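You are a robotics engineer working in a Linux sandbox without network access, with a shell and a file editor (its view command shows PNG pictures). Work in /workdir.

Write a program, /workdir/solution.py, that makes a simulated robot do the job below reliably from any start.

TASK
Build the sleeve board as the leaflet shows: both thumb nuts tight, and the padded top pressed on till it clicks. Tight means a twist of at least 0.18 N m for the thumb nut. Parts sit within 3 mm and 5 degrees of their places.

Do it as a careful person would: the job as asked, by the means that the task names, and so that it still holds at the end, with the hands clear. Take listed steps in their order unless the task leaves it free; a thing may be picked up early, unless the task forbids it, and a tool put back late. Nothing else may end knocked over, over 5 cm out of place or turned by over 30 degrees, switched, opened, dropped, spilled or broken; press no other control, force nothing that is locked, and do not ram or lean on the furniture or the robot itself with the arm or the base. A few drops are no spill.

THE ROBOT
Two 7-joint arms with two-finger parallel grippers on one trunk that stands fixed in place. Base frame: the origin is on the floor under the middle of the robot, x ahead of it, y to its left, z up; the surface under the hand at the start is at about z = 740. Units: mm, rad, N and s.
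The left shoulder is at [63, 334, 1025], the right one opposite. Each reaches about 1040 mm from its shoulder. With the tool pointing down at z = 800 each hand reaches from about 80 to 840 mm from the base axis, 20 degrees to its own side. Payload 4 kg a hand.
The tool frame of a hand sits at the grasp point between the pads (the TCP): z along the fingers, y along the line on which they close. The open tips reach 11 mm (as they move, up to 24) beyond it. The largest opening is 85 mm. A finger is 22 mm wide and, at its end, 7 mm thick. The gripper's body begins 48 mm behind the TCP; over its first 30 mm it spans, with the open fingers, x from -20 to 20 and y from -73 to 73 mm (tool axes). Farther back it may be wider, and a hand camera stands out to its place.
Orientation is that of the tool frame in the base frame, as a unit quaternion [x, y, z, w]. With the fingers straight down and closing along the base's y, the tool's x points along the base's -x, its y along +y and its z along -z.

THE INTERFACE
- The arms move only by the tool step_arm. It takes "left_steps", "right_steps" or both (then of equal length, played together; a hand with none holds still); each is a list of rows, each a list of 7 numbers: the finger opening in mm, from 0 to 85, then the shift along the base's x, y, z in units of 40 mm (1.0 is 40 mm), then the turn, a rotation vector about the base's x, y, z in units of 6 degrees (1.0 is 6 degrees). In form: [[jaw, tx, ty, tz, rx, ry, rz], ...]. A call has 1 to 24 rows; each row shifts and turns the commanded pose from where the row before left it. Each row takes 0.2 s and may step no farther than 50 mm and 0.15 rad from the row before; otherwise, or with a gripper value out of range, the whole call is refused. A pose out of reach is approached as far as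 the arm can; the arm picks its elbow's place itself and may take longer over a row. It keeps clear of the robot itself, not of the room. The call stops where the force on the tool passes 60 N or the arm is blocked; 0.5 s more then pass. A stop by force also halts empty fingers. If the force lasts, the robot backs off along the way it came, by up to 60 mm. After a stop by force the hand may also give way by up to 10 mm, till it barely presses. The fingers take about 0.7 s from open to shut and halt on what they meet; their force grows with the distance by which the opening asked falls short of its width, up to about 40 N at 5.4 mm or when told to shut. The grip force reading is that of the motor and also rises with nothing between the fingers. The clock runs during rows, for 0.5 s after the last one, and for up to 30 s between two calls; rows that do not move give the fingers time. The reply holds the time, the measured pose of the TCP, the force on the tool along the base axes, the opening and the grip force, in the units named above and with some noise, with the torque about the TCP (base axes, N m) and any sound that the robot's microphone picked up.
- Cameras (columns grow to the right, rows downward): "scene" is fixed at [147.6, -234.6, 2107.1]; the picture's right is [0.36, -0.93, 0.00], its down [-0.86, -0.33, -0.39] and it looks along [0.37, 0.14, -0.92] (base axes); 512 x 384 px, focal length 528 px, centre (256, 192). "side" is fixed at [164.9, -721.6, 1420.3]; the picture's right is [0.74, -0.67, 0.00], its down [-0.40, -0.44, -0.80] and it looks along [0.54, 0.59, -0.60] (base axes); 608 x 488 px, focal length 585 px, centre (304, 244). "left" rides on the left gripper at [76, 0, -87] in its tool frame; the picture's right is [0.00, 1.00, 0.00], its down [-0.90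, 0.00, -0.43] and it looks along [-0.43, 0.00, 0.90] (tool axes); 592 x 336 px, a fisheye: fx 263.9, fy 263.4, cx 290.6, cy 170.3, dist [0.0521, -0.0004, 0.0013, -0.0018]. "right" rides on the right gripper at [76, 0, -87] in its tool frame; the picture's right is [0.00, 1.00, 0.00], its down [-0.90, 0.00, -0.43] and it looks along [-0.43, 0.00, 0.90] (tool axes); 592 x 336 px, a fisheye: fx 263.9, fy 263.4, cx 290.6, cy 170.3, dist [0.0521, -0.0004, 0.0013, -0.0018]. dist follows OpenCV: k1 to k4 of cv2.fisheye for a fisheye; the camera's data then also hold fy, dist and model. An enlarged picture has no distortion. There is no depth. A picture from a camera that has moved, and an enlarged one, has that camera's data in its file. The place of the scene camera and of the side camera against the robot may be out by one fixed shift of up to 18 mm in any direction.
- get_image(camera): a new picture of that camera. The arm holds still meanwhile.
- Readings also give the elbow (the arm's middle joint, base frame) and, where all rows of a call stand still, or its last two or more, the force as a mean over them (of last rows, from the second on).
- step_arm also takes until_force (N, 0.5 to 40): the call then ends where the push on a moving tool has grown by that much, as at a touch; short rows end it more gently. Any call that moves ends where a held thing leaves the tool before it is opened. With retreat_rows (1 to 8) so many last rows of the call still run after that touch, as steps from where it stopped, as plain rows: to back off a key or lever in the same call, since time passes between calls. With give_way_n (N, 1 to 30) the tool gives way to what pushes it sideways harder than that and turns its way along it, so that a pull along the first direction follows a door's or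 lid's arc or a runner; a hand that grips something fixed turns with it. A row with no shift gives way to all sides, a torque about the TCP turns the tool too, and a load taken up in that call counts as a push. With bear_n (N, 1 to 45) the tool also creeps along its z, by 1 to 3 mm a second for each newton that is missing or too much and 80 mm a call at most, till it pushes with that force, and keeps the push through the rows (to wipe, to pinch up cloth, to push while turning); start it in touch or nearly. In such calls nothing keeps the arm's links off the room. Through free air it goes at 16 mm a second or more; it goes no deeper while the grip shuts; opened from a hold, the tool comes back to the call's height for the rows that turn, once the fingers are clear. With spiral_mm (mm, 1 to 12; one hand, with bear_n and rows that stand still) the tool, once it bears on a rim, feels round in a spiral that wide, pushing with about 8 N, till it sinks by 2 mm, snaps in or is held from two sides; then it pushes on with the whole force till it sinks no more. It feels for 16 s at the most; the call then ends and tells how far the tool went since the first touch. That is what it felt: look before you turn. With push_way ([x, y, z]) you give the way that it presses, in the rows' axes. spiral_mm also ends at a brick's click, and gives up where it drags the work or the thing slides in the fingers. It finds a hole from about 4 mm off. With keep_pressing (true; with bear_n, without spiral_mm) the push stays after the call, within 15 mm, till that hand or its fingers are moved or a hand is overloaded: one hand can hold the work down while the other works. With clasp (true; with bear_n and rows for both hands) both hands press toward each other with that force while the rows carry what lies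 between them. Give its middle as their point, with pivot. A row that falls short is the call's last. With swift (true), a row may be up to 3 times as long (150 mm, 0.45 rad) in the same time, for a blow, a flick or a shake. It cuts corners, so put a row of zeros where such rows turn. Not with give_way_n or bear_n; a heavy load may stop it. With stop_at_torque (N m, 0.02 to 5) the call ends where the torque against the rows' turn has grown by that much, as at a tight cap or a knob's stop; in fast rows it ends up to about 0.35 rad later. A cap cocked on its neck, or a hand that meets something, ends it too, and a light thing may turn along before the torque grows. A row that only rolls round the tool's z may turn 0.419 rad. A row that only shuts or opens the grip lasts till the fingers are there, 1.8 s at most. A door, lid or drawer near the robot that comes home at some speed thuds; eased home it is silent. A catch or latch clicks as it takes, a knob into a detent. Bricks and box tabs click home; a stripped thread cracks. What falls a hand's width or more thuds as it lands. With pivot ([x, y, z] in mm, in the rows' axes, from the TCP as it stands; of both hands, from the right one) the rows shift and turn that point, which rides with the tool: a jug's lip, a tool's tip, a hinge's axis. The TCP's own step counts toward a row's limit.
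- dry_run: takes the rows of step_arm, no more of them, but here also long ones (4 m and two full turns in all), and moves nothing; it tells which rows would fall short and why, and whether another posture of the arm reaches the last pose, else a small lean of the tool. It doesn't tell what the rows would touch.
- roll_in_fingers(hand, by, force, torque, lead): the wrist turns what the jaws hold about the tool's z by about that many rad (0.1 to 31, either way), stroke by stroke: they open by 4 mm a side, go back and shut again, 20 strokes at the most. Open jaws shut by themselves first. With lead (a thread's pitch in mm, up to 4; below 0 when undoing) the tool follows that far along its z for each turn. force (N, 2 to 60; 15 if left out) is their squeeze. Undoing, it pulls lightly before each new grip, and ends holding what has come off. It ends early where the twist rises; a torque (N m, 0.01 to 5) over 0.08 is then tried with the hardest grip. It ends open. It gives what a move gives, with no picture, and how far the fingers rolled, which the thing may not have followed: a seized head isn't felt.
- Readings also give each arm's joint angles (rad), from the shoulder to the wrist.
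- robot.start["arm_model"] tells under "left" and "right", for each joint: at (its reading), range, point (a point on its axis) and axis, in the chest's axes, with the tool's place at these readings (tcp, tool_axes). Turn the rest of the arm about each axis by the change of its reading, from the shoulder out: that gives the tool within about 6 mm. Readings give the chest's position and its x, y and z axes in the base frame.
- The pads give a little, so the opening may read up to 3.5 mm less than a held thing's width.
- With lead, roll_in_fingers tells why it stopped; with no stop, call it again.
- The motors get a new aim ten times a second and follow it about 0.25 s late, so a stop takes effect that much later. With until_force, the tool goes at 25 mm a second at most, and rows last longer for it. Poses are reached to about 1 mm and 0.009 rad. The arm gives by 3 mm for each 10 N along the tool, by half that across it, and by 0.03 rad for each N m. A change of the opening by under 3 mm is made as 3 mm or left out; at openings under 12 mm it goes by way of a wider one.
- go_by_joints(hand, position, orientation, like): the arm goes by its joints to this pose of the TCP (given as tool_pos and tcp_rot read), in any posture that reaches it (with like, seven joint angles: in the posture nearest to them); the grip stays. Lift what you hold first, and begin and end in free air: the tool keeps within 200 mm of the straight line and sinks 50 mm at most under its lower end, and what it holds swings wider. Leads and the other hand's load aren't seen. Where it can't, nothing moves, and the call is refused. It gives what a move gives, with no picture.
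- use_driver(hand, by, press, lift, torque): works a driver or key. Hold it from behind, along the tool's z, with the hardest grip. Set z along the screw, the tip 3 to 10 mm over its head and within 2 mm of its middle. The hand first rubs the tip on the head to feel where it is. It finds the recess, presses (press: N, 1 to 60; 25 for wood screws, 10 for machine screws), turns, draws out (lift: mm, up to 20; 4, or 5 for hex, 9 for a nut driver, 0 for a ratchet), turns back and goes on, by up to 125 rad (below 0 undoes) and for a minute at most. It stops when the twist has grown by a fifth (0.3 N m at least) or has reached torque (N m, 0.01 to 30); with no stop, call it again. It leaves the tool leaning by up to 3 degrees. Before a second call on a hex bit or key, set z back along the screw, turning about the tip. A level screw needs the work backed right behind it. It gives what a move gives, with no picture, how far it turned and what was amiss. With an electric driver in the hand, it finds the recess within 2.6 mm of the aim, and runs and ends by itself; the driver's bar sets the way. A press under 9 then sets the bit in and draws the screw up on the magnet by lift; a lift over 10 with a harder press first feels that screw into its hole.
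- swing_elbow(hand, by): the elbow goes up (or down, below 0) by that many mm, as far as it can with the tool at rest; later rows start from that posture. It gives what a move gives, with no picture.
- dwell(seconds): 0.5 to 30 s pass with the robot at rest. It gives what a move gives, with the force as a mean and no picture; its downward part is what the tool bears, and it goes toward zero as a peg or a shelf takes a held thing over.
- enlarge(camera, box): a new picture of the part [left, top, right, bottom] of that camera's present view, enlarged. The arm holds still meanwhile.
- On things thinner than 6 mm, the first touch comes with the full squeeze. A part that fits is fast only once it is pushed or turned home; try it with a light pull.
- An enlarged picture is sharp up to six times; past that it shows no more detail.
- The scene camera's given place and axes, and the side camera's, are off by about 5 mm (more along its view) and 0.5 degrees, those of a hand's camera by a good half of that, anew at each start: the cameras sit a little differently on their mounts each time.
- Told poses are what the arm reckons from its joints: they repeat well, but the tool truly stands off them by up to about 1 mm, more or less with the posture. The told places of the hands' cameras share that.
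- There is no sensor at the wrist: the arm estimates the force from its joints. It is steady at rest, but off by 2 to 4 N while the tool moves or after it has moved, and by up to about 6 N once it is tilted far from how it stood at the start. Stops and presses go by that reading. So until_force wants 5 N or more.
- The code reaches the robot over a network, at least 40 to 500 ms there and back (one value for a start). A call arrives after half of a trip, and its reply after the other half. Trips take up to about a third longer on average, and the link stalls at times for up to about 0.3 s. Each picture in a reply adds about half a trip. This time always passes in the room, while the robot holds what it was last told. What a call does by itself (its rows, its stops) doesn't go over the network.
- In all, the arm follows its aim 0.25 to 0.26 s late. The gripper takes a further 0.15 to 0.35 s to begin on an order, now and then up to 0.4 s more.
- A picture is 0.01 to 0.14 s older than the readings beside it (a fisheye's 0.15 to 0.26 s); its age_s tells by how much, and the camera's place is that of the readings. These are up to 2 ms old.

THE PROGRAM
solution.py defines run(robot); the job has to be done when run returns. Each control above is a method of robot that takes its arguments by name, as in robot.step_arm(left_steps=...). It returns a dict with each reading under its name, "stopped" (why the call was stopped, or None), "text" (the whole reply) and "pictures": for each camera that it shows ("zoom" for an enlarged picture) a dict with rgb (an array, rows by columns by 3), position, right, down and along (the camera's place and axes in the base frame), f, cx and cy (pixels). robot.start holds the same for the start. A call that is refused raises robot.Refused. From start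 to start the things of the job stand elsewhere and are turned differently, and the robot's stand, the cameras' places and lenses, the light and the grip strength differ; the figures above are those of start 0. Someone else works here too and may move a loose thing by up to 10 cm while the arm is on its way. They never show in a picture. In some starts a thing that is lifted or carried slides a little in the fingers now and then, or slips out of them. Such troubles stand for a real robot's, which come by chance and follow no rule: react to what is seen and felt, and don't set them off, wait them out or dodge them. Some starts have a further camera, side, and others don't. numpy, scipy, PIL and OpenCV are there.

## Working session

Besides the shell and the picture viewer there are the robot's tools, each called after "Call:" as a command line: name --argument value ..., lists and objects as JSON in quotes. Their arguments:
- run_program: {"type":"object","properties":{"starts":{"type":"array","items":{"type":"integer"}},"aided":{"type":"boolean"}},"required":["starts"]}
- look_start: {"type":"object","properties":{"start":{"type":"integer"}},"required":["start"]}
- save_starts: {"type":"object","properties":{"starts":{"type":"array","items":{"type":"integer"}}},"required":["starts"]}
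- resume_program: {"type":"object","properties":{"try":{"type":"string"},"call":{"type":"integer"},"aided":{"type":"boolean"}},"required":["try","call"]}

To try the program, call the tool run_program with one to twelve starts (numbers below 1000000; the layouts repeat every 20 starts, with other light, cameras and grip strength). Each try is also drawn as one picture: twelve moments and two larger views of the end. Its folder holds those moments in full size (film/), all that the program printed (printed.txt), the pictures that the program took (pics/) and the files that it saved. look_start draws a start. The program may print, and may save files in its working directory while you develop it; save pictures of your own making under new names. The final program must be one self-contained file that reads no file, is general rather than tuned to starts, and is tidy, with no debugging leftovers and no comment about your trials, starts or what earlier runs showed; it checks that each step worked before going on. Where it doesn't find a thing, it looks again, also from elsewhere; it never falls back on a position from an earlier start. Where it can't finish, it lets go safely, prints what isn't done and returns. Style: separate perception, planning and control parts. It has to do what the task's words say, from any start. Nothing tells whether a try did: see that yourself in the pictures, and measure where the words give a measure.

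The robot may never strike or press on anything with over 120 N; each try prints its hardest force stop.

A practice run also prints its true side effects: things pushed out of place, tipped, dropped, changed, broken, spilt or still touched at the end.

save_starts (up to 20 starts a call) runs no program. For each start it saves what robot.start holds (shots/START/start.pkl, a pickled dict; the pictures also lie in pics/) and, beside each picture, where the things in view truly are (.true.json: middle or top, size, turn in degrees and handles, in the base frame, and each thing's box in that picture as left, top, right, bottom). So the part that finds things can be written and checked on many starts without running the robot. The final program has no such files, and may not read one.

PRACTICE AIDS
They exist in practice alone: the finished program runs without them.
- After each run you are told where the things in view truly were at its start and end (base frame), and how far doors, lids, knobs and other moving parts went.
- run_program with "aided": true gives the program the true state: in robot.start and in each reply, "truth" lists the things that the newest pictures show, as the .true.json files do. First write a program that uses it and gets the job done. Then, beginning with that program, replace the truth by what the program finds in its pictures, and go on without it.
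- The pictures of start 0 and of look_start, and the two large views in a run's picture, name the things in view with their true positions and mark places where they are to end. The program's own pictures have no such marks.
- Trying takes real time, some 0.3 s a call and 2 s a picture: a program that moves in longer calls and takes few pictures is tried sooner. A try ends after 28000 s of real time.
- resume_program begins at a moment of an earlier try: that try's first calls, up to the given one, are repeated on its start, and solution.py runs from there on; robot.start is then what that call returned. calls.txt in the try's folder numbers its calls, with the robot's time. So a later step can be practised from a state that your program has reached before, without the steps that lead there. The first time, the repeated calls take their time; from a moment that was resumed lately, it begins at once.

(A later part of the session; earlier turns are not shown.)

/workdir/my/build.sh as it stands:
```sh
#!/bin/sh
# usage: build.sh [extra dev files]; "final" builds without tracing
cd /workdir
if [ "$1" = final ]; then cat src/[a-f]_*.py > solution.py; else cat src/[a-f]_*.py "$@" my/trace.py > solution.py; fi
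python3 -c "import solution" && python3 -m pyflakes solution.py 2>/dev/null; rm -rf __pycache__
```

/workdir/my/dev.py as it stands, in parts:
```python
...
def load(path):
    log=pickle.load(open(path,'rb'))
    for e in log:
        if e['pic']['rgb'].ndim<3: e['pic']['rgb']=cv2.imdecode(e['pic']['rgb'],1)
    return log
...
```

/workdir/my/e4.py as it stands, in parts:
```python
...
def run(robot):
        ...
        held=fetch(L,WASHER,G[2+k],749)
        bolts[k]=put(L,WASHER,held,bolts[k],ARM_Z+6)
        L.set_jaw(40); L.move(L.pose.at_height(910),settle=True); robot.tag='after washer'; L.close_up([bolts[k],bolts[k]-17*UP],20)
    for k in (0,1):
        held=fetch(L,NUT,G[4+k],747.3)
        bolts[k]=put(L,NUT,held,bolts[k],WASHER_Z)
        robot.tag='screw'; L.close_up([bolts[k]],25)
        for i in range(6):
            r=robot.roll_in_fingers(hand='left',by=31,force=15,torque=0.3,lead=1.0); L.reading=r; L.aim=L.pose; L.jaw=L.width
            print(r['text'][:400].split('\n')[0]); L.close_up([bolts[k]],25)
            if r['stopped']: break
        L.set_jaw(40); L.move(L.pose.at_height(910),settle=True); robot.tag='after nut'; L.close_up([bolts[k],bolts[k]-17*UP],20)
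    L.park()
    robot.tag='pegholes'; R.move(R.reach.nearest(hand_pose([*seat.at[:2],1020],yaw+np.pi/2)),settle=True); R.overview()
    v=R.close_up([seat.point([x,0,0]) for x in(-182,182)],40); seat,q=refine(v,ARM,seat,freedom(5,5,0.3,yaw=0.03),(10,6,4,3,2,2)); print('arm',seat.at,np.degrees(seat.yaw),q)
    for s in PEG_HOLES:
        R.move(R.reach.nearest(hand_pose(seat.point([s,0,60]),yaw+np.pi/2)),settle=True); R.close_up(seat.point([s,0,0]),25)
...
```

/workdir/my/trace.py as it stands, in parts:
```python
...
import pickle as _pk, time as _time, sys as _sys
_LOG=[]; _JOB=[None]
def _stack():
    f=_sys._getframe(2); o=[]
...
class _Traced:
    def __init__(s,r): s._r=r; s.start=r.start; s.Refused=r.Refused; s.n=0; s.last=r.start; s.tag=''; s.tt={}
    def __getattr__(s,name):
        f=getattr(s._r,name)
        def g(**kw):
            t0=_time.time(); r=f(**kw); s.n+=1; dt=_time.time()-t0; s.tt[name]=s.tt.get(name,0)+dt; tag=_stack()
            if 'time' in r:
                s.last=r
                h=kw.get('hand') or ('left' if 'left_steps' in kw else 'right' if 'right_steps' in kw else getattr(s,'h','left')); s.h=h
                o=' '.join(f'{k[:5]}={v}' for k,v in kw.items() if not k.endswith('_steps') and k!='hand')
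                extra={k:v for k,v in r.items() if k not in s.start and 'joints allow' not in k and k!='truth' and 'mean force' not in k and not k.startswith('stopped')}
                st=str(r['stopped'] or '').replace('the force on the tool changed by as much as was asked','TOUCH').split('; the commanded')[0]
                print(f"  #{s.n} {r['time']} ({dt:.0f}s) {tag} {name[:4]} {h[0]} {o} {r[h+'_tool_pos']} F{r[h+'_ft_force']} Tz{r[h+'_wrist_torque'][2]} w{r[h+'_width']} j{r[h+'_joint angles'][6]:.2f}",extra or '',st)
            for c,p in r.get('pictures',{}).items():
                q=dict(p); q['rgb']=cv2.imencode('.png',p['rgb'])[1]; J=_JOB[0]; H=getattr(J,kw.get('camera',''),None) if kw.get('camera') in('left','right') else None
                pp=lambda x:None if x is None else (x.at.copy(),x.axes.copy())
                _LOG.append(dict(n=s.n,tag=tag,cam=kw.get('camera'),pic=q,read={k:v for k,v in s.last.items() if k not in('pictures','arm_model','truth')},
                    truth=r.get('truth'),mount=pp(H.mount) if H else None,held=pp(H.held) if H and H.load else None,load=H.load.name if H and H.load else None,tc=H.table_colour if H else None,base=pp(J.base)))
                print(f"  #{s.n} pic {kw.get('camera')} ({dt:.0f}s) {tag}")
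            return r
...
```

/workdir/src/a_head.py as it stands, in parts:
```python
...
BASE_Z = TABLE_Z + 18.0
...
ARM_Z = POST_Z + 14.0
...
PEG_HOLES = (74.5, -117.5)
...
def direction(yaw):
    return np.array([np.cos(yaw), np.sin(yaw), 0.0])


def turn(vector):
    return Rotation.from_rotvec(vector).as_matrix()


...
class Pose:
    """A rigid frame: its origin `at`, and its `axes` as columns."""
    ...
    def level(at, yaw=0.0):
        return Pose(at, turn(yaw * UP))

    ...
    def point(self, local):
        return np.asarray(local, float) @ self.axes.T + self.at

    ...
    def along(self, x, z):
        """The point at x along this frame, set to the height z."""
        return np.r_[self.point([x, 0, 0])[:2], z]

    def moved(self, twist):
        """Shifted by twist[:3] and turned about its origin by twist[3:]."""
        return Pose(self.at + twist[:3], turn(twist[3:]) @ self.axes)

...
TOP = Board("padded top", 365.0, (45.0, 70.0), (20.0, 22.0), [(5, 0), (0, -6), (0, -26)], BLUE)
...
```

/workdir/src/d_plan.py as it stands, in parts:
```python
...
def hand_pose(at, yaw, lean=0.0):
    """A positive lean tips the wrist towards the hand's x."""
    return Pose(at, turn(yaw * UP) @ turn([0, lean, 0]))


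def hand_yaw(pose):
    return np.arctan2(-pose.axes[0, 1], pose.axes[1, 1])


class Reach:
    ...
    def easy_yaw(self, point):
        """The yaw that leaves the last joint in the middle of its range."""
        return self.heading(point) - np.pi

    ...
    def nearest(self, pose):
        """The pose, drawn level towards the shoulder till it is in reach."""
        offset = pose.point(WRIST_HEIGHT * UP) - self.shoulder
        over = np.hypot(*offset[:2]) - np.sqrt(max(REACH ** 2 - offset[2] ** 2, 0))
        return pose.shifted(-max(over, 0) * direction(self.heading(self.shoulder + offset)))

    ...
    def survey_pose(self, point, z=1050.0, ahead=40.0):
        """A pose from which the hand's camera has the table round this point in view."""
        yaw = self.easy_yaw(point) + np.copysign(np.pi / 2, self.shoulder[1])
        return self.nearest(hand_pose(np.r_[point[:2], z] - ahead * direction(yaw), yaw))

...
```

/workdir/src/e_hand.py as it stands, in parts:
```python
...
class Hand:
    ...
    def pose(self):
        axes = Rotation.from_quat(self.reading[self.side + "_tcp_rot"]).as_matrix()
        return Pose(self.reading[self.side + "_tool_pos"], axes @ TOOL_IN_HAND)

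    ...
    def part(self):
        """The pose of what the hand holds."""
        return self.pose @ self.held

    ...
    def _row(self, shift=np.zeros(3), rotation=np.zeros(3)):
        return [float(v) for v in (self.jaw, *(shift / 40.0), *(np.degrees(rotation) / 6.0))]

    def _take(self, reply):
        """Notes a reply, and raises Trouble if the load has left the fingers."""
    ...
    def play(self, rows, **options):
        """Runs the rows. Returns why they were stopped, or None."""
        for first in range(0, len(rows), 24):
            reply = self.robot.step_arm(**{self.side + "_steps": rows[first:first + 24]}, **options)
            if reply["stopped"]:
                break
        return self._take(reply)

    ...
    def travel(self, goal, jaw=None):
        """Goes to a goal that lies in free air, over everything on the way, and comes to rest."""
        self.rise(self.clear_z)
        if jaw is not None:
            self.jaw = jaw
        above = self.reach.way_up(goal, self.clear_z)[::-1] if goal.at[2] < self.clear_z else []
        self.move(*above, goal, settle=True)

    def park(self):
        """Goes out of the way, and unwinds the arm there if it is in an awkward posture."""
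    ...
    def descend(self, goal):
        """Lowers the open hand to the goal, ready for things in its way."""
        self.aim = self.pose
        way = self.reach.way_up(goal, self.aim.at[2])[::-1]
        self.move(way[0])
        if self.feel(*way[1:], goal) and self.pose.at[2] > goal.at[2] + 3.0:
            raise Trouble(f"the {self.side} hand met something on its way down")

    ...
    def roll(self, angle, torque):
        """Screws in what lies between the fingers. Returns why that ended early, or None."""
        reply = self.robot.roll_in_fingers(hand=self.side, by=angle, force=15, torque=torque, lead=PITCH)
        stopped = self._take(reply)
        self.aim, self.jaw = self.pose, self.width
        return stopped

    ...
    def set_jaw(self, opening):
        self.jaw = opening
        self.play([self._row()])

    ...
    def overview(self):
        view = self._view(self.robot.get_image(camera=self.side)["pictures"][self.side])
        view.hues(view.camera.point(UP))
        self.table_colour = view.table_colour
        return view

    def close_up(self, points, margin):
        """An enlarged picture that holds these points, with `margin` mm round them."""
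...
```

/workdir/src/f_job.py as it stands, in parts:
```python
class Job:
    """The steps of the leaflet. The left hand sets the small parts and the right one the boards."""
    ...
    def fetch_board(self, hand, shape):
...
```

```bash
cd /workdir
for s in 25 47 54 51; do echo == $s; grep "roll l" runs/009_start$s/trace.txt | sed 's/force=15//; s/lead=1.0//; s/tighten roll l//' | cut -c1-170; grep -B3 -m1 "  yaw " runs/009_start$s/trace.txt | head -1 | cut -c1-100;  grep "  yaw " runs/009_start$s/trace.txt | awk '{printf "%s:%s ", $2, $5}'; echo; grep -A3 "  yaw " runs/009_start$s/trace.txt | tail -2 | cut -c1-100; done; grep "roll l" runs/009_start23/trace.txt | sed 's/force=15//; s/lead=1.0//; s/tighten roll l//' | cut -c1-170; python3 - <<'E'
import pickle
log=pickle.load(open('/workdir/runs/009_start51/log.pkl','rb'))
print([e['read']['text'] for e in log if e['n']==239][0])
E
grep -h "the commanded" runs/00[2-8]*/printed.txt | head -3 | cut -c1-600
```

```text
== 25
  #159 386.1 (106s)  by=31.0  torqu=0.08  [560.4, 53.9, 880.4] F[-1.0, 0.7, -0.5] Tz0.02 w38.3 j2.87 {'fingers rolled': 15.882, 'strokes': 6} 
  #160 458.8 (120s)  by=31.0  torqu=0.08  [560.4, 53.7, 878.7] F[-0.8, 0.2, -1.4] Tz0.02 w38.0 j2.87 {'fingers rolled': 15.708, 'strokes': 6} 
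  #161 498.5 (67s)  by=31.0  torqu=0.08  [559.7, 54.1, 878.3] F[1.1, -0.4, -2.0] Tz0.2 w36.4 j1.35 {'fingers rolled': 5.166, 'strokes': 4} the twist at the wrist rose to 
  #162 513.4 (25s)  by=0.8  torqu=0.3  [559.8, 54.4, 878.3] F[1.5, -0.6, 0.2] Tz0.07 w38.3 j1.75 {'fingers rolled': 0.803, 'strokes': 2} 
  #163 525.5 (20s)  by=0.8  torqu=0.3  [559.8, 54.3, 878.6] F[-0.1, 0.3, -0.6] Tz0.06 w38.3 j1.97 {'fingers rolled': 0.192, 'strokes': 2} the twist at the wrist rose to t
  #184 637.3 (97s)  by=31.0  torqu=0.08  [669.0, 26.6, 881.1] F[-1.5, 1.0, -0.6] Tz0.1 w38.0 j2.81 {'fingers rolled': 15.533, 'strokes': 6} 
  #185 702.2 (98s)  by=31.0  torqu=0.08  [668.5, 26.1, 879.2] F[0.1, 0.5, -1.1] Tz-0.01 w36.4 j2.81 {'fingers rolled': 12.566, 'strokes': 5} 
  #186 767.2 (112s)  by=31.0  torqu=0.08  [668.7, 26.4, 876.9] F[-0.9, 1.0, -0.6] Tz0.09 w37.3 j0.17 {'fingers rolled': 9.652, 'strokes': 6} the twist at the wrist rose t
  #187 779.8 (20s)  by=0.8  torqu=0.3  [668.6, 26.3, 877.2] F[-0.3, 1.0, 1.1] Tz0.08 w36.0 j0.49 {'fingers rolled': 0.175, 'strokes': 2} the twist at the wrist rose to th
  #196 792.5 (3s)  step l  [668.9, 26.1, 875.5] F[-0.1, -1.1, -0.2] Tz0.09 w25.6 j-0.01  
0.0017:0.11] -0.0007:0.27] -0.009:0.33] -0.0109:0.28] -0.0211:0.35] -0.0255:0.21] -0.0274:0.28] -0.0376:0.29] -0.0541:0.29] -0.0667:0.29] -0.0788:0.13] -0.0978:0.26] 
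  #211 811.4 (3s)  step l  [668.8, 26.2, 875.4] F[-1.1, 0.8, -0.9] Tz0.01 w41.6 j0.09  
  #212 812.7 (1s)  step l  [668.8, 26.2, 875.5] F[-1.1, 0.7, -0.9] Tz0.0 w41.6 j0.09  
== 47
  #142 313.2 (110s)  by=31.0  torqu=0.08  [555.0, 78.4, 880.6] F[1.1, -0.1, 0.2] Tz0.11 w38.1 j2.85 {'fingers rolled': 15.882, 'strokes': 6} 
  #143 385.9 (128s)  by=31.0  torqu=0.08  [554.6, 78.6, 878.2] F[0.9, 0.9, 1.4] Tz0.01 w36.0 j2.85 {'fingers rolled': 15.708, 'strokes': 6} 
  #144 430.2 (79s)  by=31.0  torqu=0.08  [554.7, 78.6, 877.9] F[1.3, 0.7, 0.7] Tz0.01 w36.3 j1.59 {'fingers rolled': 5.812, 'strokes': 4} the twist at the wrist rose to t
  #145 443.1 (23s)  by=0.8  torqu=0.3  [554.9, 78.5, 877.9] F[1.7, 1.0, 0.1] Tz0.07 w36.3 j1.98 {'fingers rolled': 0.175, 'strokes': 2} the twist at the wrist rose to the
  #164 536.1 (82s)  by=31.0  torqu=0.08  [453.3, 24.3, 880.2] F[0.7, 0.9, 0.8] Tz0.04 w39.1 j2.88 {'fingers rolled': 16.057, 'strokes': 6} 
  #165 608.6 (94s)  by=31.0  torqu=0.08  [452.8, 24.6, 879.2] F[0.6, 0.0, 1.0] Tz0.05 w38.1 j2.89 {'fingers rolled': 15.708, 'strokes': 6} 
  #166 648.3 (58s)  by=31.0  torqu=0.08  [453.1, 24.6, 877.8] F[1.5, 0.0, 0.4] Tz-0.17 w36.3 j1.83 {'fingers rolled': 5.62, 'strokes': 4} the twist at the wrist rose to t
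  #167 663.0 (23s)  by=0.8  torqu=0.3  [453.3, 24.5, 878.3] F[1.6, -0.4, -0.5] Tz0.03 w38.4 j2.22 {'fingers rolled': 0.803, 'strokes': 2} 
  #168 675.4 (19s)  by=0.8  torqu=0.3  [453.5, 24.3, 877.6] F[0.6, 0.1, 0.3] Tz-0.16 w38.1 j2.43 {'fingers rolled': 0.175, 'strokes': 2} the twist at the wrist rose to th
  #178 689.4 (3s)  step l  [452.7, 24.5, 876.0] F[0.0, -0.1, 1.5] Tz0.3 w25.1 j-0.11  
0.0097:0.26] -0.0004:0.43] -0.0004:0.33] -0.0111:0.12] -0.013:0.21] -0.0219:0.45] -0.0301:0.3] -0.0327:0.21] -0.0472:0.34] -0.0598:0.22] -0.0795:0.28] -0.0947:0.19] 
  #193 704.5 (2s)  step l  [452.6, 24.6, 875.8] F[1.5, 0.3, 1.0] Tz-0.04 w42.5 j-0.01  
  #194 705.6 (1s)  step l  [452.6, 24.6, 875.8] F[1.5, 0.4, 0.8] Tz-0.05 w42.5 j-0.01  
== 54
  #162 406.4 (127s)  by=31.0  torqu=0.08  [622.8, 13.9, 883.0] F[0.0, -0.5, -0.7] Tz0.0 w38.5 j2.86 {'fingers rolled': 15.708, 'strokes': 6} 
  #163 470.0 (108s)  by=31.0  torqu=0.08  [622.6, 14.3, 881.9] F[-0.3, -1.5, -1.0] Tz0.0 w37.1 j2.87 {'fingers rolled': 12.566, 'strokes': 5} 
  #164 536.1 (105s)  by=31.0  torqu=0.08  [622.6, 13.7, 880.3] F[0.6, 0.2, -0.1] Tz0.0 w37.1 j0.01 {'fingers rolled': 9.268, 'strokes': 6} the twist at the wrist rose to 
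  #165 549.5 (20s)  by=0.8  torqu=0.3  [622.8, 13.7, 880.4] F[1.0, -0.9, 0.8] Tz0.03 w37.1 j0.39 {'fingers rolled': 0.175, 'strokes': 2} the twist at the wrist rose to th
  #184 647.5 (87s)  by=31.0  torqu=0.08  [551.0, 103.1, 882.9] F[1.4, -1.6, -2.0] Tz-0.04 w37.1 j2.84 {'fingers rolled': 15.882, 'strokes': 6} 
  #185 707.0 (82s)  by=31.0  torqu=0.08  [551.5, 102.3, 881.1] F[0.7, -0.3, 0.3] Tz0.04 w37.1 j2.85 {'fingers rolled': 12.566, 'strokes': 5} 
  #186 760.2 (83s)  by=31.0  torqu=0.08  [551.4, 103.5, 880.3] F[-0.1, -0.7, 0.3] Tz0.1 w36.4 j1.66 {'fingers rolled': 8.762, 'strokes': 5} the twist at the wrist rose to
  #187 773.7 (24s)  by=0.8  torqu=0.3  [551.4, 103.3, 880.4] F[1.9, -0.5, -0.7] Tz0.02 w38.5 j2.18 {'fingers rolled': 0.332, 'strokes': 2} the twist at the wrist rose to 
  #196 789.9 (3s)  step l  [550.8, 103.0, 875.6] F[2.2, -0.6, -0.8] Tz0.1 w25.5 j-0.05  
-0.0047:0.21] -0.009:0.09] -0.0192:0.14] -0.0211:0.14] -0.0294:0.03] -0.0294:0.08] -0.0396:0.14] -0.0396:-0.05] -0.058:0.06] -0.0745:0.07] -0.0891:0.0] -0.108:0.02] 
  #211 809.9 (3s)  step l  [550.7, 103.0, 875.1] F[-0.2, 0.7, -0.2] Tz0.07 w42.0 j0.04  
  #212 811.4 (1s)  step l  [550.7, 103.0, 875.1] F[-0.2, 0.7, -0.2] Tz0.07 w42.0 j0.04  
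== 51
  #191 439.3 (109s)  by=31.0  torqu=0.08  [561.3, -27.4, 879.2] F[0.9, -0.7, 0.5] Tz0.21 w38.9 j2.77 {'fingers rolled': 15.708, 'strokes': 6} 
  #192 499.9 (97s)  by=31.0  torqu=0.08  [561.8, -27.9, 877.5] F[-0.2, -1.1, -1.5] Tz0.17 w38.9 j2.78 {'fingers rolled': 12.566, 'strokes': 5} 
  #193 554.5 (87s)  by=31.0  torqu=0.08  [561.7, -27.6, 876.5] F[0.3, -1.0, -0.4] Tz0.01 w39.2 j1.65 {'fingers rolled': 8.762, 'strokes': 5} the twist at the wrist rose t
  #194 567.3 (22s)  by=0.8  torqu=0.3  [561.5, -27.7, 876.6] F[-0.1, -0.4, 0.5] Tz0.14 w37.3 j1.95 {'fingers rolled': 0.175, 'strokes': 2} the twist at the wrist rose to 
  #213 663.9 (85s)  by=31.0  torqu=0.08  [549.4, -142.4, 879.6] F[0.2, -1.3, 0.7] Tz0.18 w38.3 j2.82 {'fingers rolled': 15.533, 'strokes': 6} 
  #214 736.8 (104s)  by=31.0  torqu=0.08  [548.0, -141.1, 876.7] F[0.6, -1.1, 1.0] Tz0.16 w36.4 j2.81 {'fingers rolled': 15.708, 'strokes': 6} 
  #215 787.3 (77s)  by=31.0  torqu=0.08  [548.8, -142.0, 876.9] F[0.0, -1.7, 1.2] Tz0.22 w36.4 j0.11 {'fingers rolled': 6.51, 'strokes': 5} the twist at the wrist rose to
  #216 799.6 (22s)  by=0.8  torqu=0.3  [549.0, -141.9, 877.0] F[0.3, -1.0, 0.8] Tz0.28 w37.3 j0.46 {'fingers rolled': 0.175, 'strokes': 2} the twist at the wrist rose to 
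  #225 811.0 (3s)  step l  [548.4, -141.0, 875.9] F[-0.4, -0.4, 3.0] Tz0.3 w25.6 j-0.02  
0.0065:0.34] 0.0039:0.5] -0.0069:0.38] -0.0114:0.34] -0.0151:0.33] -0.0284:0.53] -0.0303:0.47] -0.0329:0.42] -0.05:0.46] -0.0634:0.36] -0.0786:0.46] -0.0983:0.46] 
  #240 828.2 (2s)  step l  [548.4, -141.0, 875.7] F[1.5, -1.0, 1.9] Tz0.22 w41.9 j0.08  
  #241 829.5 (1s)  step l  [548.4, -140.9, 875.7] F[1.4, -1.0, 1.9] Tz0.22 w41.9 j0.08  
  #145 350.3 (137s)  by=31.0  torqu=0.08  [560.6, -82.2, 880.4] F[-0.8, 1.7, 1.2] Tz0.03 w36.0 j2.86 {'fingers rolled': 15.708, 'strokes': 6} 
  #146 411.3 (108s)  by=31.0  torqu=0.08  [561.2, -82.2, 878.8] F[0.6, -0.6, 1.3] Tz-0.16 w36.3 j2.88 {'fingers rolled': 12.566, 'strokes': 5} 
  #147 471.2 (111s)  by=31.0  torqu=0.08  [560.5, -82.6, 877.4] F[-0.5, 0.6, 0.5] Tz-0.17 w37.0 j1.75 {'fingers rolled': 8.587, 'strokes': 5} the twist at the wrist rose 
  #148 485.8 (21s)  by=0.8  torqu=0.3  [560.2, -82.9, 877.8] F[-1.8, -0.1, 0.3] Tz-0.19 w38.9 j1.76 {'fingers rolled': 0.593, 'strokes': 2} the twist at the wrist rose to
  #152 490.9 (1s)  by=31.0  torqu=0.08  [560.2, -82.9, 910.6] F[-1.0, 0.2, 0.1] Tz-0.21 w0.0 j1.77 {'fingers rolled': 0.0, 'strokes': 0} the jaws are shut, and hold nothi
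  #153 493.0 (1s)  by=0.8  torqu=0.3  [560.3, -82.9, 910.6] F[-1.1, 0.2, 0.1] Tz-0.2 w0.0 j1.77 {'fingers rolled': 0.0, 'strokes': 0} the jaws are shut, and hold nothing
  #156 496.5 (1s)  by=31.0  torqu=0.08  [560.2, -82.9, 910.6] F[-1.1, 0.1, 0.2] Tz-0.2 w0.0 j1.77 {'fingers rolled': 0.0, 'strokes': 0} the jaws are shut, and hold nothin
  #157 498.6 (1s)  by=0.8  torqu=0.3  [560.3, -82.9, 910.6] F[-1.0, 0.2, 0.2] Tz-0.2 w0.0 j1.77 {'fingers rolled': 0.0, 'strokes': 0} the jaws are shut, and hold nothing
  #160 502.1 (1s)  by=31.0  torqu=0.08  [560.3, -82.9, 910.6] F[-0.9, 0.2, 0.2] Tz-0.2 w0.0 j1.77 {'fingers rolled': 0.0, 'strokes': 0} the jaws are shut, and hold nothin
  #161 504.2 (1s)  by=0.8  torqu=0.3  [560.3, -82.9, 910.6] F[-1.0, 0.3, 0.2] Tz-0.21 w0.0 j1.77 {'fingers rolled': 0.0, 'strokes': 0} the jaws are shut, and hold nothing
  #164 507.8 (1s)  by=31.0  torqu=0.08  [560.2, -82.9, 910.6] F[-1.0, 0.2, 0.3] Tz-0.2 w0.0 j1.77 {'fingers rolled': 0.0, 'strokes': 0} the jaws are shut, and hold nothin
  #165 509.9 (1s)  by=0.8  torqu=0.3  [560.2, -82.9, 910.6] F[-1.0, 0.2, 0.2] Tz-0.21 w0.0 j1.77 {'fingers rolled': 0.0, 'strokes': 0} the jaws are shut, and hold nothing
  #168 513.4 (1s)  by=31.0  torqu=0.08  [560.3, -82.9, 910.6] F[-1.1, 0.2, 0.2] Tz-0.2 w0.0 j1.77 {'fingers rolled': 0.0, 'strokes': 0} the jaws are shut, and hold nothin
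  #169 515.5 (1s)  by=0.8  torqu=0.3  [560.2, -82.9, 910.6] F[-1.1, 0.2, 0.2] Tz-0.2 w0.0 j1.77 {'fingers rolled': 0.0, 'strokes': 0} the jaws are shut, and hold nothing
time: 826.7
left_tool_pos: [548.4, -141.0, 875.7]
left_tcp_rot: [0.908, -0.419, 0.0, -0.003]
left_ft_force: [1.4, -0.8, 2.0]
left_mean force: [1.2, -1.23, 1.82]
left_wrist_torque: [0.22, 0.17, 0.46]
left_width: 25.9
left_grasp_force: 33.8
left_joint angles: [0.752, 1.066, -0.054, 0.646, 0.054, 1.433, 0.077]
left_elbow: [331.9, 82.0, 1229.1]
right_tool_pos: [350.8, -560.2, 1000.7]
right_tcp_rot: [0.945, -0.328, 0.001, -0.003]
right_ft_force: [0.1, -0.7, 0.9]
right_mean force: [0.0, -0.62, 0.91]
right_wrist_torque: [0.07, 0.21, 0.0]
right_width: 75.2
right_grasp_force: 0.1
right_joint angles: [-0.541, 0.195, 0.166, 1.792, -0.042, 1.155, 0.054]
right_elbow: [128.0, -377.1, 1437.0]
left joints allow a turn about the tool's z of: [3.142, -3.316]
chest position: [-0.1, 0.0, 1024.7]
chest axes: [[1.0, 0.0, 0.0], [0.0, 1.0, 0.0], [0.0, 0.0, 1.0]]
touch 24 t 29.9 left [420.5, 180.5, 763.9] [0.706, 0.708, -0.001, 0.0] F [0.8, -0.4, 1.3] T [0.04, 0.21, -0.09] w 24.0 0.0 q [0.623, 0.67, 0.33, 2.056, -0.45, 0.485, -1.529] stopped in row 9 (left hand): the force on the tool changed by as much as was asked; the commanded pose now lies on the row's line, as far along as the tool got
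touch 36 t 35.2 left [419.9, 179.7, 763.0] [0.706, 0.708, -0.001, 0.001] F [1.0, -0.3, 0.5] T [0.0, 0.11, 0.03] w 36.0 0.1 q [0.625, 0.672, 0.328, 2.058, -0.456, 0.478, -1.527] stopped in row 8 (left hand): the force on the tool changed by as much as was asked; the commanded pose now lies on the row's line, as far along as the tool got
touch 60 t 41.0 left [420.6, 180.1, 759.1] [0.706, 0.708, 0.001, -0.002] F [1.7, -0.3, 0.5] T [-0.05, 0.27, -0.04] w 60.0 0.3 q [0.628, 0.684, 0.33, 2.056, -0.456, 0.475, -1.531] stopped in row 11 (left hand): the force on the tool changed by as much as was asked; the commanded pose now lies on the row's line, as far along as the tool got
```

```bash
cd /workdir && python3 - <<'E'
import pickle,re
s=pickle.load(open('shots/14/start.pkl','rb'))
t=open('my/trace.py').read()
if '_ARM=' not in t:
    t=t.replace("_LOG=[];","_ARM=%r\n_LOG=[];"%s['arm_model'])
    t=t.replace("    def __init__(s,r): s._r=r; s.start=r.start; s.Refused=r.Refused; s.n=0; s.last=r.start; s.tag=''; s.tt={}\n",
"""    def __init__(s,r):
        s._r=r; s.start=dict(r.start); s.Refused=r.Refused; s.n=0; s.last=r.start; s.tag=''; s.tt={}
        if 'left' not in s.start.get('pictures',{}):
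            s.start=dict(r.dwell(seconds=0.5)); s.start['arm_model']=r.start.get('arm_model',_ARM); s.start['pictures']={c:r.get_image(camera=c)['pictures'][c] for c in('left','right')}
""")
    open('my/trace.py','w').write(t)
E
cat > my/x_t2.py <<'E'


def run(robot):
    job=Job(robot); h=job.left
    def state(tag,n=4):
        T=[robot._r.dwell(seconds=0.5)['left_wrist_torque'][2] for _ in range(n)]
        tr=robot._r.get_image(camera='left')['truth']; tr=tr['things'] if isinstance(tr,dict) else tr
        near=min((t for t in tr if t['name']=='thumb nut'),key=lambda t:np.linalg.norm(np.array(t['centre'][:2])-h.pose.at[:2]))
        print(tag,'hand %.1f'%np.degrees(hand_yaw(h.pose)),'nut',near['yaw'],'others',[t['yaw'] for t in tr if t['name'] in('sleeve board base','sleeve board arm')],'Tz %.2f+-%.2f'%(np.mean(T),np.std(T)),'w',h.width,h.reading['left_grasp_force'])
    def own(steps):
        state('open'); h.set_jaw(0); state('shut')
        for a in steps:
            h.play([h._row(rotation=np.array([0,0,-a]))]); h.aim=h.aim.moved(np.r_[0,0,0,0,0,-a]); state(' turn')
        h.set_jaw(40); state('open')
    def goto(xy,z):
        y=h.reach.easy_yaw(xy)
        h.travel(hand_pose(np.r_[xy,h.clear_z],y),jaw=42); h.descend(hand_pose(np.r_[xy,z],y))
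    def rolls(ts):
        for t in ts:
            st=h.roll(0.8,t); state(f'roll {t} {h.reading.get("fingers rolled")} {str(st)[:40]} {h.reading.get("heard")}',1)
    outer=h.pose.at[:2].copy()
    goto(outer,876); own([0.04]*10+[0.1]*3)
    rolls([0.2,0.3,0.3,0.4,0.5])
    goto(np.array([622.8,13.7]),876); own([0.04]*6+[0.1]*2)
    rolls([0.3,0.4,0.5,0.7,1.0,1.5])
E
my/build.sh my/x_t2.py
```

```text
(no output)
```

Call:
resume_program --try "009_start54" --call 186 --aided true

```text
start 54: the program ran to its end; ended at 1115 s after 204 calls; force stops 0; side effects: none; picture: runs/010_start54/film.png
truly, at the start (base frame, mm): sleeve board base middle [655.0, 20.0, 803.0], turned 128.0 degrees; sleeve board arm middle [736.0, -262.0, 767.0], turned -171.0 degrees; wooden post middle [668.0, 380.0, 783.0], turned -79.0 degrees; washer middle [553.0, 358.0, 755.0], turned -79.0 degrees; wooden post middle [685.0, 292.0, 783.0], turned -79.0 degrees; washer middle [570.0, 270.0, 755.0], turned -79.0 degrees; thumb nut middle [607.0, 369.0, 752.0], turned -79.0 degrees; thumb nut middle [624.0, 280.0, 752.0], turned -79.0 degrees; padded top middle [750.0, -354.0, 768.0], turned -171.0 degrees; sleeve board parts tray middle [616.0, 324.0, 747.0], turned -79.0 degrees; sleeve board tray middle [740.0, -308.0, 750.0], turned -81.0 degrees; small orange t-shirt middle [579.0, 608.0, 775.0], its own corners (two of the hem, then the upper outer ends) [[498.0, 585.0, 747.0], [564.0, 610.0, 745.0], [634.0, 509.0, 745.0], [515.0, 676.0, 745.0]], the middle of its top edge [658.0, 589.0, 749.0], 20% lying open
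truly, at the end (base frame, mm): sleeve board base middle [632.0, 2.0, 803.0], turned 129.0 degrees; sleeve board arm middle [634.0, 1.0, 842.0], turned 129.0 degrees; wooden post middle [623.0, 14.0, 797.0], turned -113.0 degrees; washer middle [623.0, 14.0, 850.0], turned -110.0 degrees; wooden post middle [551.0, 103.0, 797.0], turned -100.0 degrees; washer middle [551.0, 104.0, 850.0], turned -98.0 degrees; thumb nut middle [623.0, 14.0, 858.0], turned -136.0 degrees; thumb nut middle [551.0, 104.0, 858.0], turned -117.0 degrees; padded top middle [750.0, -354.0, 768.0], turned -171.0 degrees; sleeve board leaflet middle [922.0, 117.0, 873.0], turned -87.0 degrees; sleeve board parts tray middle [616.0, 324.0, 747.0], turned -79.0 degrees; sleeve board tray middle [740.0, -308.0, 750.0], turned -81.0 degrees
133.0 nut -106.0 others [129.0, 129.0] Tz 0.27+-0.06 w 25.2 31.5
 turn hand 127.7 nut -110.0 others [129.0, 129.0] Tz 0.29+-0.05 w 25.2 31.8
 turn hand 121.7 nut -110.0 others [129.0, 129.0] Tz 0.22+-0.05 w 25.5 31.9
 turn hand 115.8 nut -110.0 others [129.0, 129.0] Tz 0.11+-0.10 w 25.9 31.6
open hand 115.4 nut -110.0 others [129.0, 129.0] Tz 0.08+-0.01 w 39.9 0.0
roll 0.2 0.0 the twist at the wrist rose to the torqu None hand 114.6 nut -110.0 others [129.0, 129.0] Tz -0.07+-0.00 w 38.8 0.0
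roll 0.3 0.349 the twist at the wrist rose to the torqu None hand 90.0 nut -113.0 others [129.0, 129.0] Tz 0.01+-0.00 w 39.2 0.1
roll 0.3 0.017 the twist at the wrist rose to the torqu None hand 88.9 nut -114.0 others [129.0, 129.0] Tz -0.01+-0.00 w 36.4 0.1
roll 0.4 0.017 the twist at the wrist rose to the torqu None hand 84.5 nut -117.0 others [129.0, 129.0] Tz -0.12+-0.00 w 36.4 0.0
roll 0.5 0.803 None None hand 39.0 nut -117.0 others [129.0, 129.0] Tz 0.01+-0.00 w 37.1 0.0
open hand 150.8 nut -123.0 others [129.0, 129.0] Tz -0.01+-0.01 w 42.3 0.1
shut hand 150.9 nut -123.0 others [129.0, 129.0] Tz -0.00+-0.03 w 25.9 31.4
 turn hand 149.1 nut -123.0 others [129.0, 129.0] Tz 0.14+-0.05 w 25.9 32.6
 turn hand 146.8 nut -123.0 others [129.0, 129.0] Tz 0.10+-0.05 w 25.9 31.7
 turn hand 144.4 nut -123.0 others [129.0, 129.0] Tz 0.04+-0.10 w 25.9 31.9
 turn hand 141.8 nut -123.0 others [129.0, 129.0] Tz 0.03+-0.02 w 25.9 31.8
 turn hand 139.8 nut -123.0 others [129.0, 129.0] Tz -0.03+-0.04 w 25.5 32.0
 turn hand 137.1 nut -123.0 others [129.0, 129.0] Tz -0.02+-0.05 w 25.5 31.8
 turn hand 131.1 nut -122.0 others [129.0, 129.0] Tz -0.18+-0.02 w 24.8 32.1
 turn hand 125.8 nut -122.0 others [129.0, 129.0] Tz -0.02+-0.04 w 24.1 31.4
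open hand 125.6 nut -122.0 others [129.0, 129.0] Tz -0.05+-0.00 w 40.2 0.1
roll 0.3 0.017 the twist at the wrist rose to the torqu None hand 121.6 nut -126.0 others [129.0, 129.0] Tz 0.00+-0.00 w 36.4 0.1
roll 0.4 0.017 the twist at the wrist rose to the torqu None hand 114.0 nut -134.0 others [129.0, 129.0] Tz 0.00+-0.00 w 36.4 0.1
roll 0.5 0.803 None None hand 66.8 nut -135.0 others [129.0, 129.0] Tz 0.03+-0.00 w 36.4 0.0
roll 0.7 0.803 None None hand 21.0 nut -136.0 others [129.0, 129.0] Tz 0.00+-0.00 w 36.4 0.0
roll 1.0 0.803 None None hand 36.3 nut -136.0 others [129.0, 129.0] Tz -0.07+-0.00 w 36.8 0.0
roll 1.5 0.803 None None hand -9.8 nut -136.0 others [129.0, 129.0] Tz 0.00+-0.00 w 38.8 0.2
real 858 {'step_arm': 111, 'roll_in_fingers': 288}
```

```bash
cd /workdir && grep -v "^  " runs/010_start54/trace.txt | head -18; grep "roll l" runs/010_start54/trace.txt | cut -c1-220; python3 - <<'E'
import pickle,glob
for f in sorted(glob.glob('/workdir/runs/00[89]*/log.pkl')):
    log=pickle.load(open(f,'rb'))
    print(f[14:25],[ (e['load'][0],e['read'][e['cam']+'_grasp_force']) for e in log if e.get('load')][:12:2])
E
```

```text
open hand 155.0 nut -82.0 others [129.0, 129.0] Tz 0.06+-0.01 w 42.3 0.1
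shut hand 155.5 nut -82.0 others [129.0, 129.0] Tz 0.07+-0.01 w 25.2 31.8
 turn hand 153.3 nut -85.0 others [129.0, 129.0] Tz 0.10+-0.01 w 25.2 31.9
 turn hand 150.9 nut -87.0 others [129.0, 129.0] Tz 0.11+-0.00 w 25.2 32.0
 turn hand 148.9 nut -90.0 others [129.0, 129.0] Tz 0.07+-0.02 w 25.2 32.0
 turn hand 146.6 nut -92.0 others [129.0, 129.0] Tz 0.07+-0.01 w 25.2 31.9
 turn hand 144.3 nut -95.0 others [129.0, 129.0] Tz -0.01+-0.01 w 25.2 31.9
 turn hand 141.9 nut -97.0 others [129.0, 129.0] Tz 0.09+-0.07 w 25.2 32.4
 turn hand 139.7 nut -100.0 others [129.0, 129.0] Tz 0.09+-0.04 w 25.2 31.6
 turn hand 137.7 nut -102.0 others [129.0, 129.0] Tz 0.15+-0.05 w 25.2 31.7
 turn hand 135.2 nut -104.0 others [129.0, 129.0] Tz 0.19+-0.04 w 25.2 32.2
 turn hand 133.0 nut -106.0 others [129.0, 129.0] Tz 0.27+-0.06 w 25.2 31.5
 turn hand 127.7 nut -110.0 others [129.0, 129.0] Tz 0.29+-0.05 w 25.2 31.8
 turn hand 121.7 nut -110.0 others [129.0, 129.0] Tz 0.22+-0.05 w 25.5 31.9
 turn hand 115.8 nut -110.0 others [129.0, 129.0] Tz 0.11+-0.10 w 25.9 31.6
open hand 115.4 nut -110.0 others [129.0, 129.0] Tz 0.08+-0.01 w 39.9 0.0
roll 0.2 0.0 the twist at the wrist rose to the torqu None hand 114.6 nut -110.0 others [129.0, 129.0] Tz -0.07+-0.00 w 38.8 0.0
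roll 0.3 0.349 the twist at the wrist rose to the torqu None hand 90.0 nut -113.0 others [129.0, 129.0] Tz 0.01+-0.00 w 39.2 0.1
  #20 895.1 (24s)  roll l by=0.8 force=15 torqu=0.2 lead=1.0 [551.1, 103.7, 876.3] F[-0.1, 0.8, 0.5] Tz-0.08 w38.8 j0.56 {'fingers rolled': 0.0, 'strokes': 2} the twist at the wrist rose to the torque asked for
  #21 910.8 (32s)  roll l by=0.8 force=15 torqu=0.3 lead=1.0 [550.9, 103.7, 876.5] F[0.7, -0.1, -0.2] Tz0.02 w39.2 j0.93 {'fingers rolled': 0.349, 'strokes': 2} the twist at the wrist rose to the torque asked for
  #22 924.6 (26s)  roll l by=0.8 force=15 torqu=0.3 lead=1.0 [551.0, 103.8, 876.6] F[0.2, -0.6, -0.9] Tz-0.01 w36.4 j0.94 {'fingers rolled': 0.017, 'strokes': 2} the twist at the wrist rose to the torque asked for
  #23 939.3 (30s)  roll l by=0.8 force=15 torqu=0.4 lead=1.0 [551.2, 103.2, 876.6] F[0.6, 0.1, 0.9] Tz-0.13 w36.4 j1.01 {'fingers rolled': 0.017, 'strokes': 2} the twist at the wrist rose to the torque asked for
  #24 948.1 (18s)  roll l by=0.8 force=15 torqu=0.5 lead=1.0 [551.2, 103.9, 876.8] F[0.1, 0.7, 0.1] Tz0.01 w37.1 j1.69 {'fingers rolled': 0.803, 'strokes': 1} 
  #39 1048.0 (29s)  roll l by=0.8 force=15 torqu=0.3 lead=1.0 [623.0, 13.7, 876.6] F[-0.7, -0.8, -0.1] Tz0.0 w36.4 j0.41 {'fingers rolled': 0.017, 'strokes': 2} the twist at the wrist rose to the torque asked for
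  #40 1062.1 (28s)  roll l by=0.8 force=15 torqu=0.4 lead=1.0 [623.1, 13.5, 876.6] F[-0.8, -0.2, -0.5] Tz-0.01 w36.4 j0.53 {'fingers rolled': 0.017, 'strokes': 2} the twist at the wrist rose to the torque asked for
  #41 1078.7 (36s)  roll l by=0.8 force=15 torqu=0.5 lead=1.0 [622.7, 13.7, 876.5] F[-0.4, -0.8, -0.2] Tz0.02 w36.4 j1.31 {'fingers rolled': 0.803, 'strokes': 2} 
  #42 1087.9 (18s)  roll l by=0.8 force=15 torqu=0.7 lead=1.0 [622.5, 13.9, 876.4] F[1.5, 0.1, 0.0] Tz-0.01 w36.4 j2.05 {'fingers rolled': 0.803, 'strokes': 1} 
  #43 1104.1 (31s)  roll l by=0.8 force=15 torqu=1.0 lead=1.0 [622.8, 14.0, 876.6] F[-1.7, 0.1, 0.5] Tz-0.07 w36.8 j1.80 {'fingers rolled': 0.803, 'strokes': 2} 
  #44 1112.5 (15s)  roll l by=0.8 force=15 torqu=1.5 lead=1.0 [623.0, 14.1, 876.6] F[0.7, 0.9, 1.1] Tz0.0 w38.8 j2.55 {'fingers rolled': 0.803, 'strokes': 1} 
008_start21 []
008_start27 [('p', 33.8), ('a', 34.0), ('a', 33.6), ('w', 33.6), ('t', 33.9)]
008_start31 []
008_start34 []
009_start23 [('p', 39.0), ('a', 40.2), ('a', 40.8), ('w', 40.7), ('t', 41.0)]
009_start25 [('p', 38.7), ('a', 38.3), ('a', 38.2), ('w', 38.5), ('t', 38.8), ('p', 38.6)]
009_start33 [('p', 38.2), ('a', 37.6), ('a', 37.3), ('w', 38.0), ('w', 37.4), ('w', 37.4)]
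009_start38 [('p', 28.3), ('a', 28.5), ('a', 28.1), ('w', 28.6)]
009_start41 [('p', 35.0), ('a', 35.4), ('a', 35.4)]
009_start47 [('p', 38.6), ('a', 38.7), ('a', 39.0), ('w', 38.3), ('t', 38.5), ('p', 38.6)]
009_start51 [('p', 33.6), ('a', 33.8), ('a', 33.2), ('w', 34.1), ('t', 33.9), ('p', 33.6)]
009_start54 [('p', 32.1), ('a', 31.7), ('a', 31.5), ('w', 31.0), ('t', 32.0), ('p', 31.9)]
```

```bash
cd /workdir
cat > my/x_t3.py <<'E'


def run(robot):
    job=Job(robot); h=job.left; r=job.right
    def things(c='left'):
        tr=robot._r.get_image(camera=c)['truth']; return tr['things'] if isinstance(tr,dict) else tr
    def state(tag):
        tr=things()
        near=min((t for t in tr if t['name']=='thumb nut'),key=lambda t:np.linalg.norm(np.array(t['centre'][:2])-h.pose.at[:2]))
        print(tag,'hand %.1f'%np.degrees(hand_yaw(h.pose)),'nut',near['yaw'],[t['yaw'] for t in tr if t['name']=='sleeve board base'])
    state('start')
    for by,t in [(0.5,0.3),(0.5,0.3),(0.5,0.3),(0.35,0.5),(0.35,0.5),(0.5,1.5),(0.5,1.5),(0.5,0.3)]:
        rep=robot.roll_in_fingers(hand='left',by=by,force=60,torque=t,lead=1.0); h._take(rep); h.aim=h.pose; h.jaw=h.width
        state(f'{t} {rep.get("fingers rolled")} {rep.get("strokes")} {str(rep["stopped"])[:9]} {rep.get("heard")}')
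    h.park(); r.park()
    tr={t['name']:t for t in things('scene')}
    P=lambda n,z:Pose.level(np.r_[tr[n]['centre'][:2],z],np.radians(tr[n]['yaw']))
    arm=P('sleeve board arm',ARM_Z); top=P('padded top',786.)
    mid=arm.along(60,0); y0=r.reach.easy_yaw(mid)
    pts=np.array([arm.along(x,855) for x in(17.5,132.5)])
    for spin,z,sh in[(-1.57,1050,0),(-1.57,920,0),(0,920,60),(0,920,-60),(0,920,0),(1.57,920,0),(2.6,920,0)]:
        r.travel(r.reach.nearest(hand_pose(np.r_[mid[:2],z]+sh*direction(y0+1.57),y0+spin)),jaw=85.)
        if r.table_colour is None: r.overview()
        r.close_up(pts,28.)
        r.close_up(arm.along(-117.5,ARM_Z),25.)
    for B,z in((arm,ARM_Z),(top,786.)):
        ends=B.point([[-182,0,0],[182,0,0]])
        r.travel(r.reach.survey_pose(B.at,z+264)); r.close_up(ends,45.); r.close_up(B.point([[-70,0,0],[70,0,0]]),30.)
        for e in ends: r.close_up(e,40.)
        for e,sg in zip(ends,(1,-1)):
            for spin,off in((0,60),(0,-20),(-1.57,-20)):
                y=B.yaw+spin
                r.travel(r.reach.nearest(hand_pose(np.r_[e[:2],max(z+110,912)]+off*direction(y),y))); r.close_up(e+sg*20*direction(B.yaw),50.)
    job.base=P('sleeve board base',BASE_Z)
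    job.fetch_board(r,TOP)
    r.travel(hand_pose([400,-250,950],np.pi))
    g=Pose([400,-250,900],turn([1.45,0,0])@r.aim.axes)
    rows=[r._row((g.at-r.aim.at)/16,np.array([1.45/16,0,0]))]*16; r.aim=g; print(r.play(rows),r.pose.at)
    for at in([400,-200,1060],[400,-60,960]):
        h.travel(hand_pose(at,np.pi/2+0.01+np.pi*0),jaw=85.) if 0 else h.travel(h.reach.nearest(hand_pose(np.array(at)+[-40,0,0],np.pi)),jaw=85.)
        h.overview(); h.close_up(r.part.point([[-182,0,-26],[182,0,-26]]),30.)
        for x in PEG_HOLES+(17.5,): h.close_up(r.part.point([x,0,-30]),25.)
E
my/build.sh my/x_t3.py
```

```text
(no output)
```

Call:
resume_program --try "009_start23" --call 147 --aided true

```text
start 23: the program crashed; ended at 664 s after 89 calls; force stops 0; side effects: none; picture: runs/011_start23/film.png
truly, at the start (base frame, mm): sleeve board base middle [585.0, -83.0, 803.0], turned -169.0 degrees; sleeve board arm middle [749.0, -298.0, 767.0], turned 176.0 degrees; wooden post middle [744.0, 350.0, 783.0], turned -80.0 degrees; washer middle [629.0, 329.0, 755.0], turned -80.0 degrees; wooden post middle [760.0, 261.0, 783.0], turned -80.0 degrees; washer middle [645.0, 240.0, 755.0], turned -80.0 degrees; thumb nut middle [683.0, 339.0, 752.0], turned -80.0 degrees; thumb nut middle [699.0, 250.0, 752.0], turned -80.0 degrees; padded top middle [743.0, -392.0, 768.0], turned 176.0 degrees; sleeve board parts tray middle [691.0, 294.0, 747.0], turned -80.0 degrees
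truly, at the end (base frame, mm): sleeve board base middle [577.0, -80.0, 803.0], turned -169.0 degrees; sleeve board arm middle [578.0, -80.0, 842.0], turned -169.0 degrees; wooden post middle [562.0, -83.0, 797.0], turned -116.0 degrees; washer middle [561.0, -83.0, 850.0], turned -114.0 degrees; wooden post middle [449.0, -104.0, 797.0], turned -121.0 degrees; washer middle [449.0, -104.0, 850.0], turned -120.0 degrees; thumb nut middle [562.0, -83.0, 858.0], turned -136.0 degrees; thumb nut middle [699.0, 250.0, 752.0], turned -80.0 degrees; padded top middle [743.0, -392.0, 768.0], turned 176.0 degrees; sleeve board tray middle [744.0, -345.0, 750.0], turned -94.0 degrees; small orange t-shirt middle [684.0, 592.0, 775.0], its own corners (two of the hem, then the upper outer ends) [[601.0, 578.0, 747.0], [670.0, 595.0, 745.0], [727.0, 486.0, 745.0], [628.0, 667.0, 745.0]], the middle of its top edge [760.0, 563.0, 749.0], 20% lying open
start hand 29.9 nut -98.0 [-169.0]
0.3 0.506 1 None None hand 1.3 nut -111.0 [-169.0]
0.3 0.035 2 the twist None hand -8.3 nut -121.0 [-169.0]
0.3 0.017 2 the twist None hand -11.8 nut -125.0 [-169.0]
0.5 0.017 2 the twist None hand 22.1 nut -134.0 [-169.0]
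0.5 0.017 2 the twist None hand 19.9 nut -136.0 [-169.0]
1.5 0.506 1 None None hand -9.1 nut -136.0 [-169.0]
1.5 0.506 1 None None hand 7.5 nut -136.0 [-169.0]
0.3 0.0 2 the twist None hand 7.6 nut -136.0 [-169.0]
real 302 {'roll_in_fingers': 212, 'step_arm': 59, 'get_image': 2, 'enlarge': 22}
Traceback (most recent call last):
  File "solution.py", line 1367, in run
    try: _run2(robot)
         ~~~~~^^^^^^^
  File "solution.py", line 1374, in _run2
    try: _run(T)
         ~~~~^^^
  File "solution.py", line 1299, in run
    job.fetch_board(r,TOP)
    ~~~~~~~~~~~~~~~^^^^^^^
  File "solution.py", line 1188, in fetch_board
    raise Trouble(f"the {shape.name} has been moved")
<run_path>.Trouble: the padded top has been moved
```

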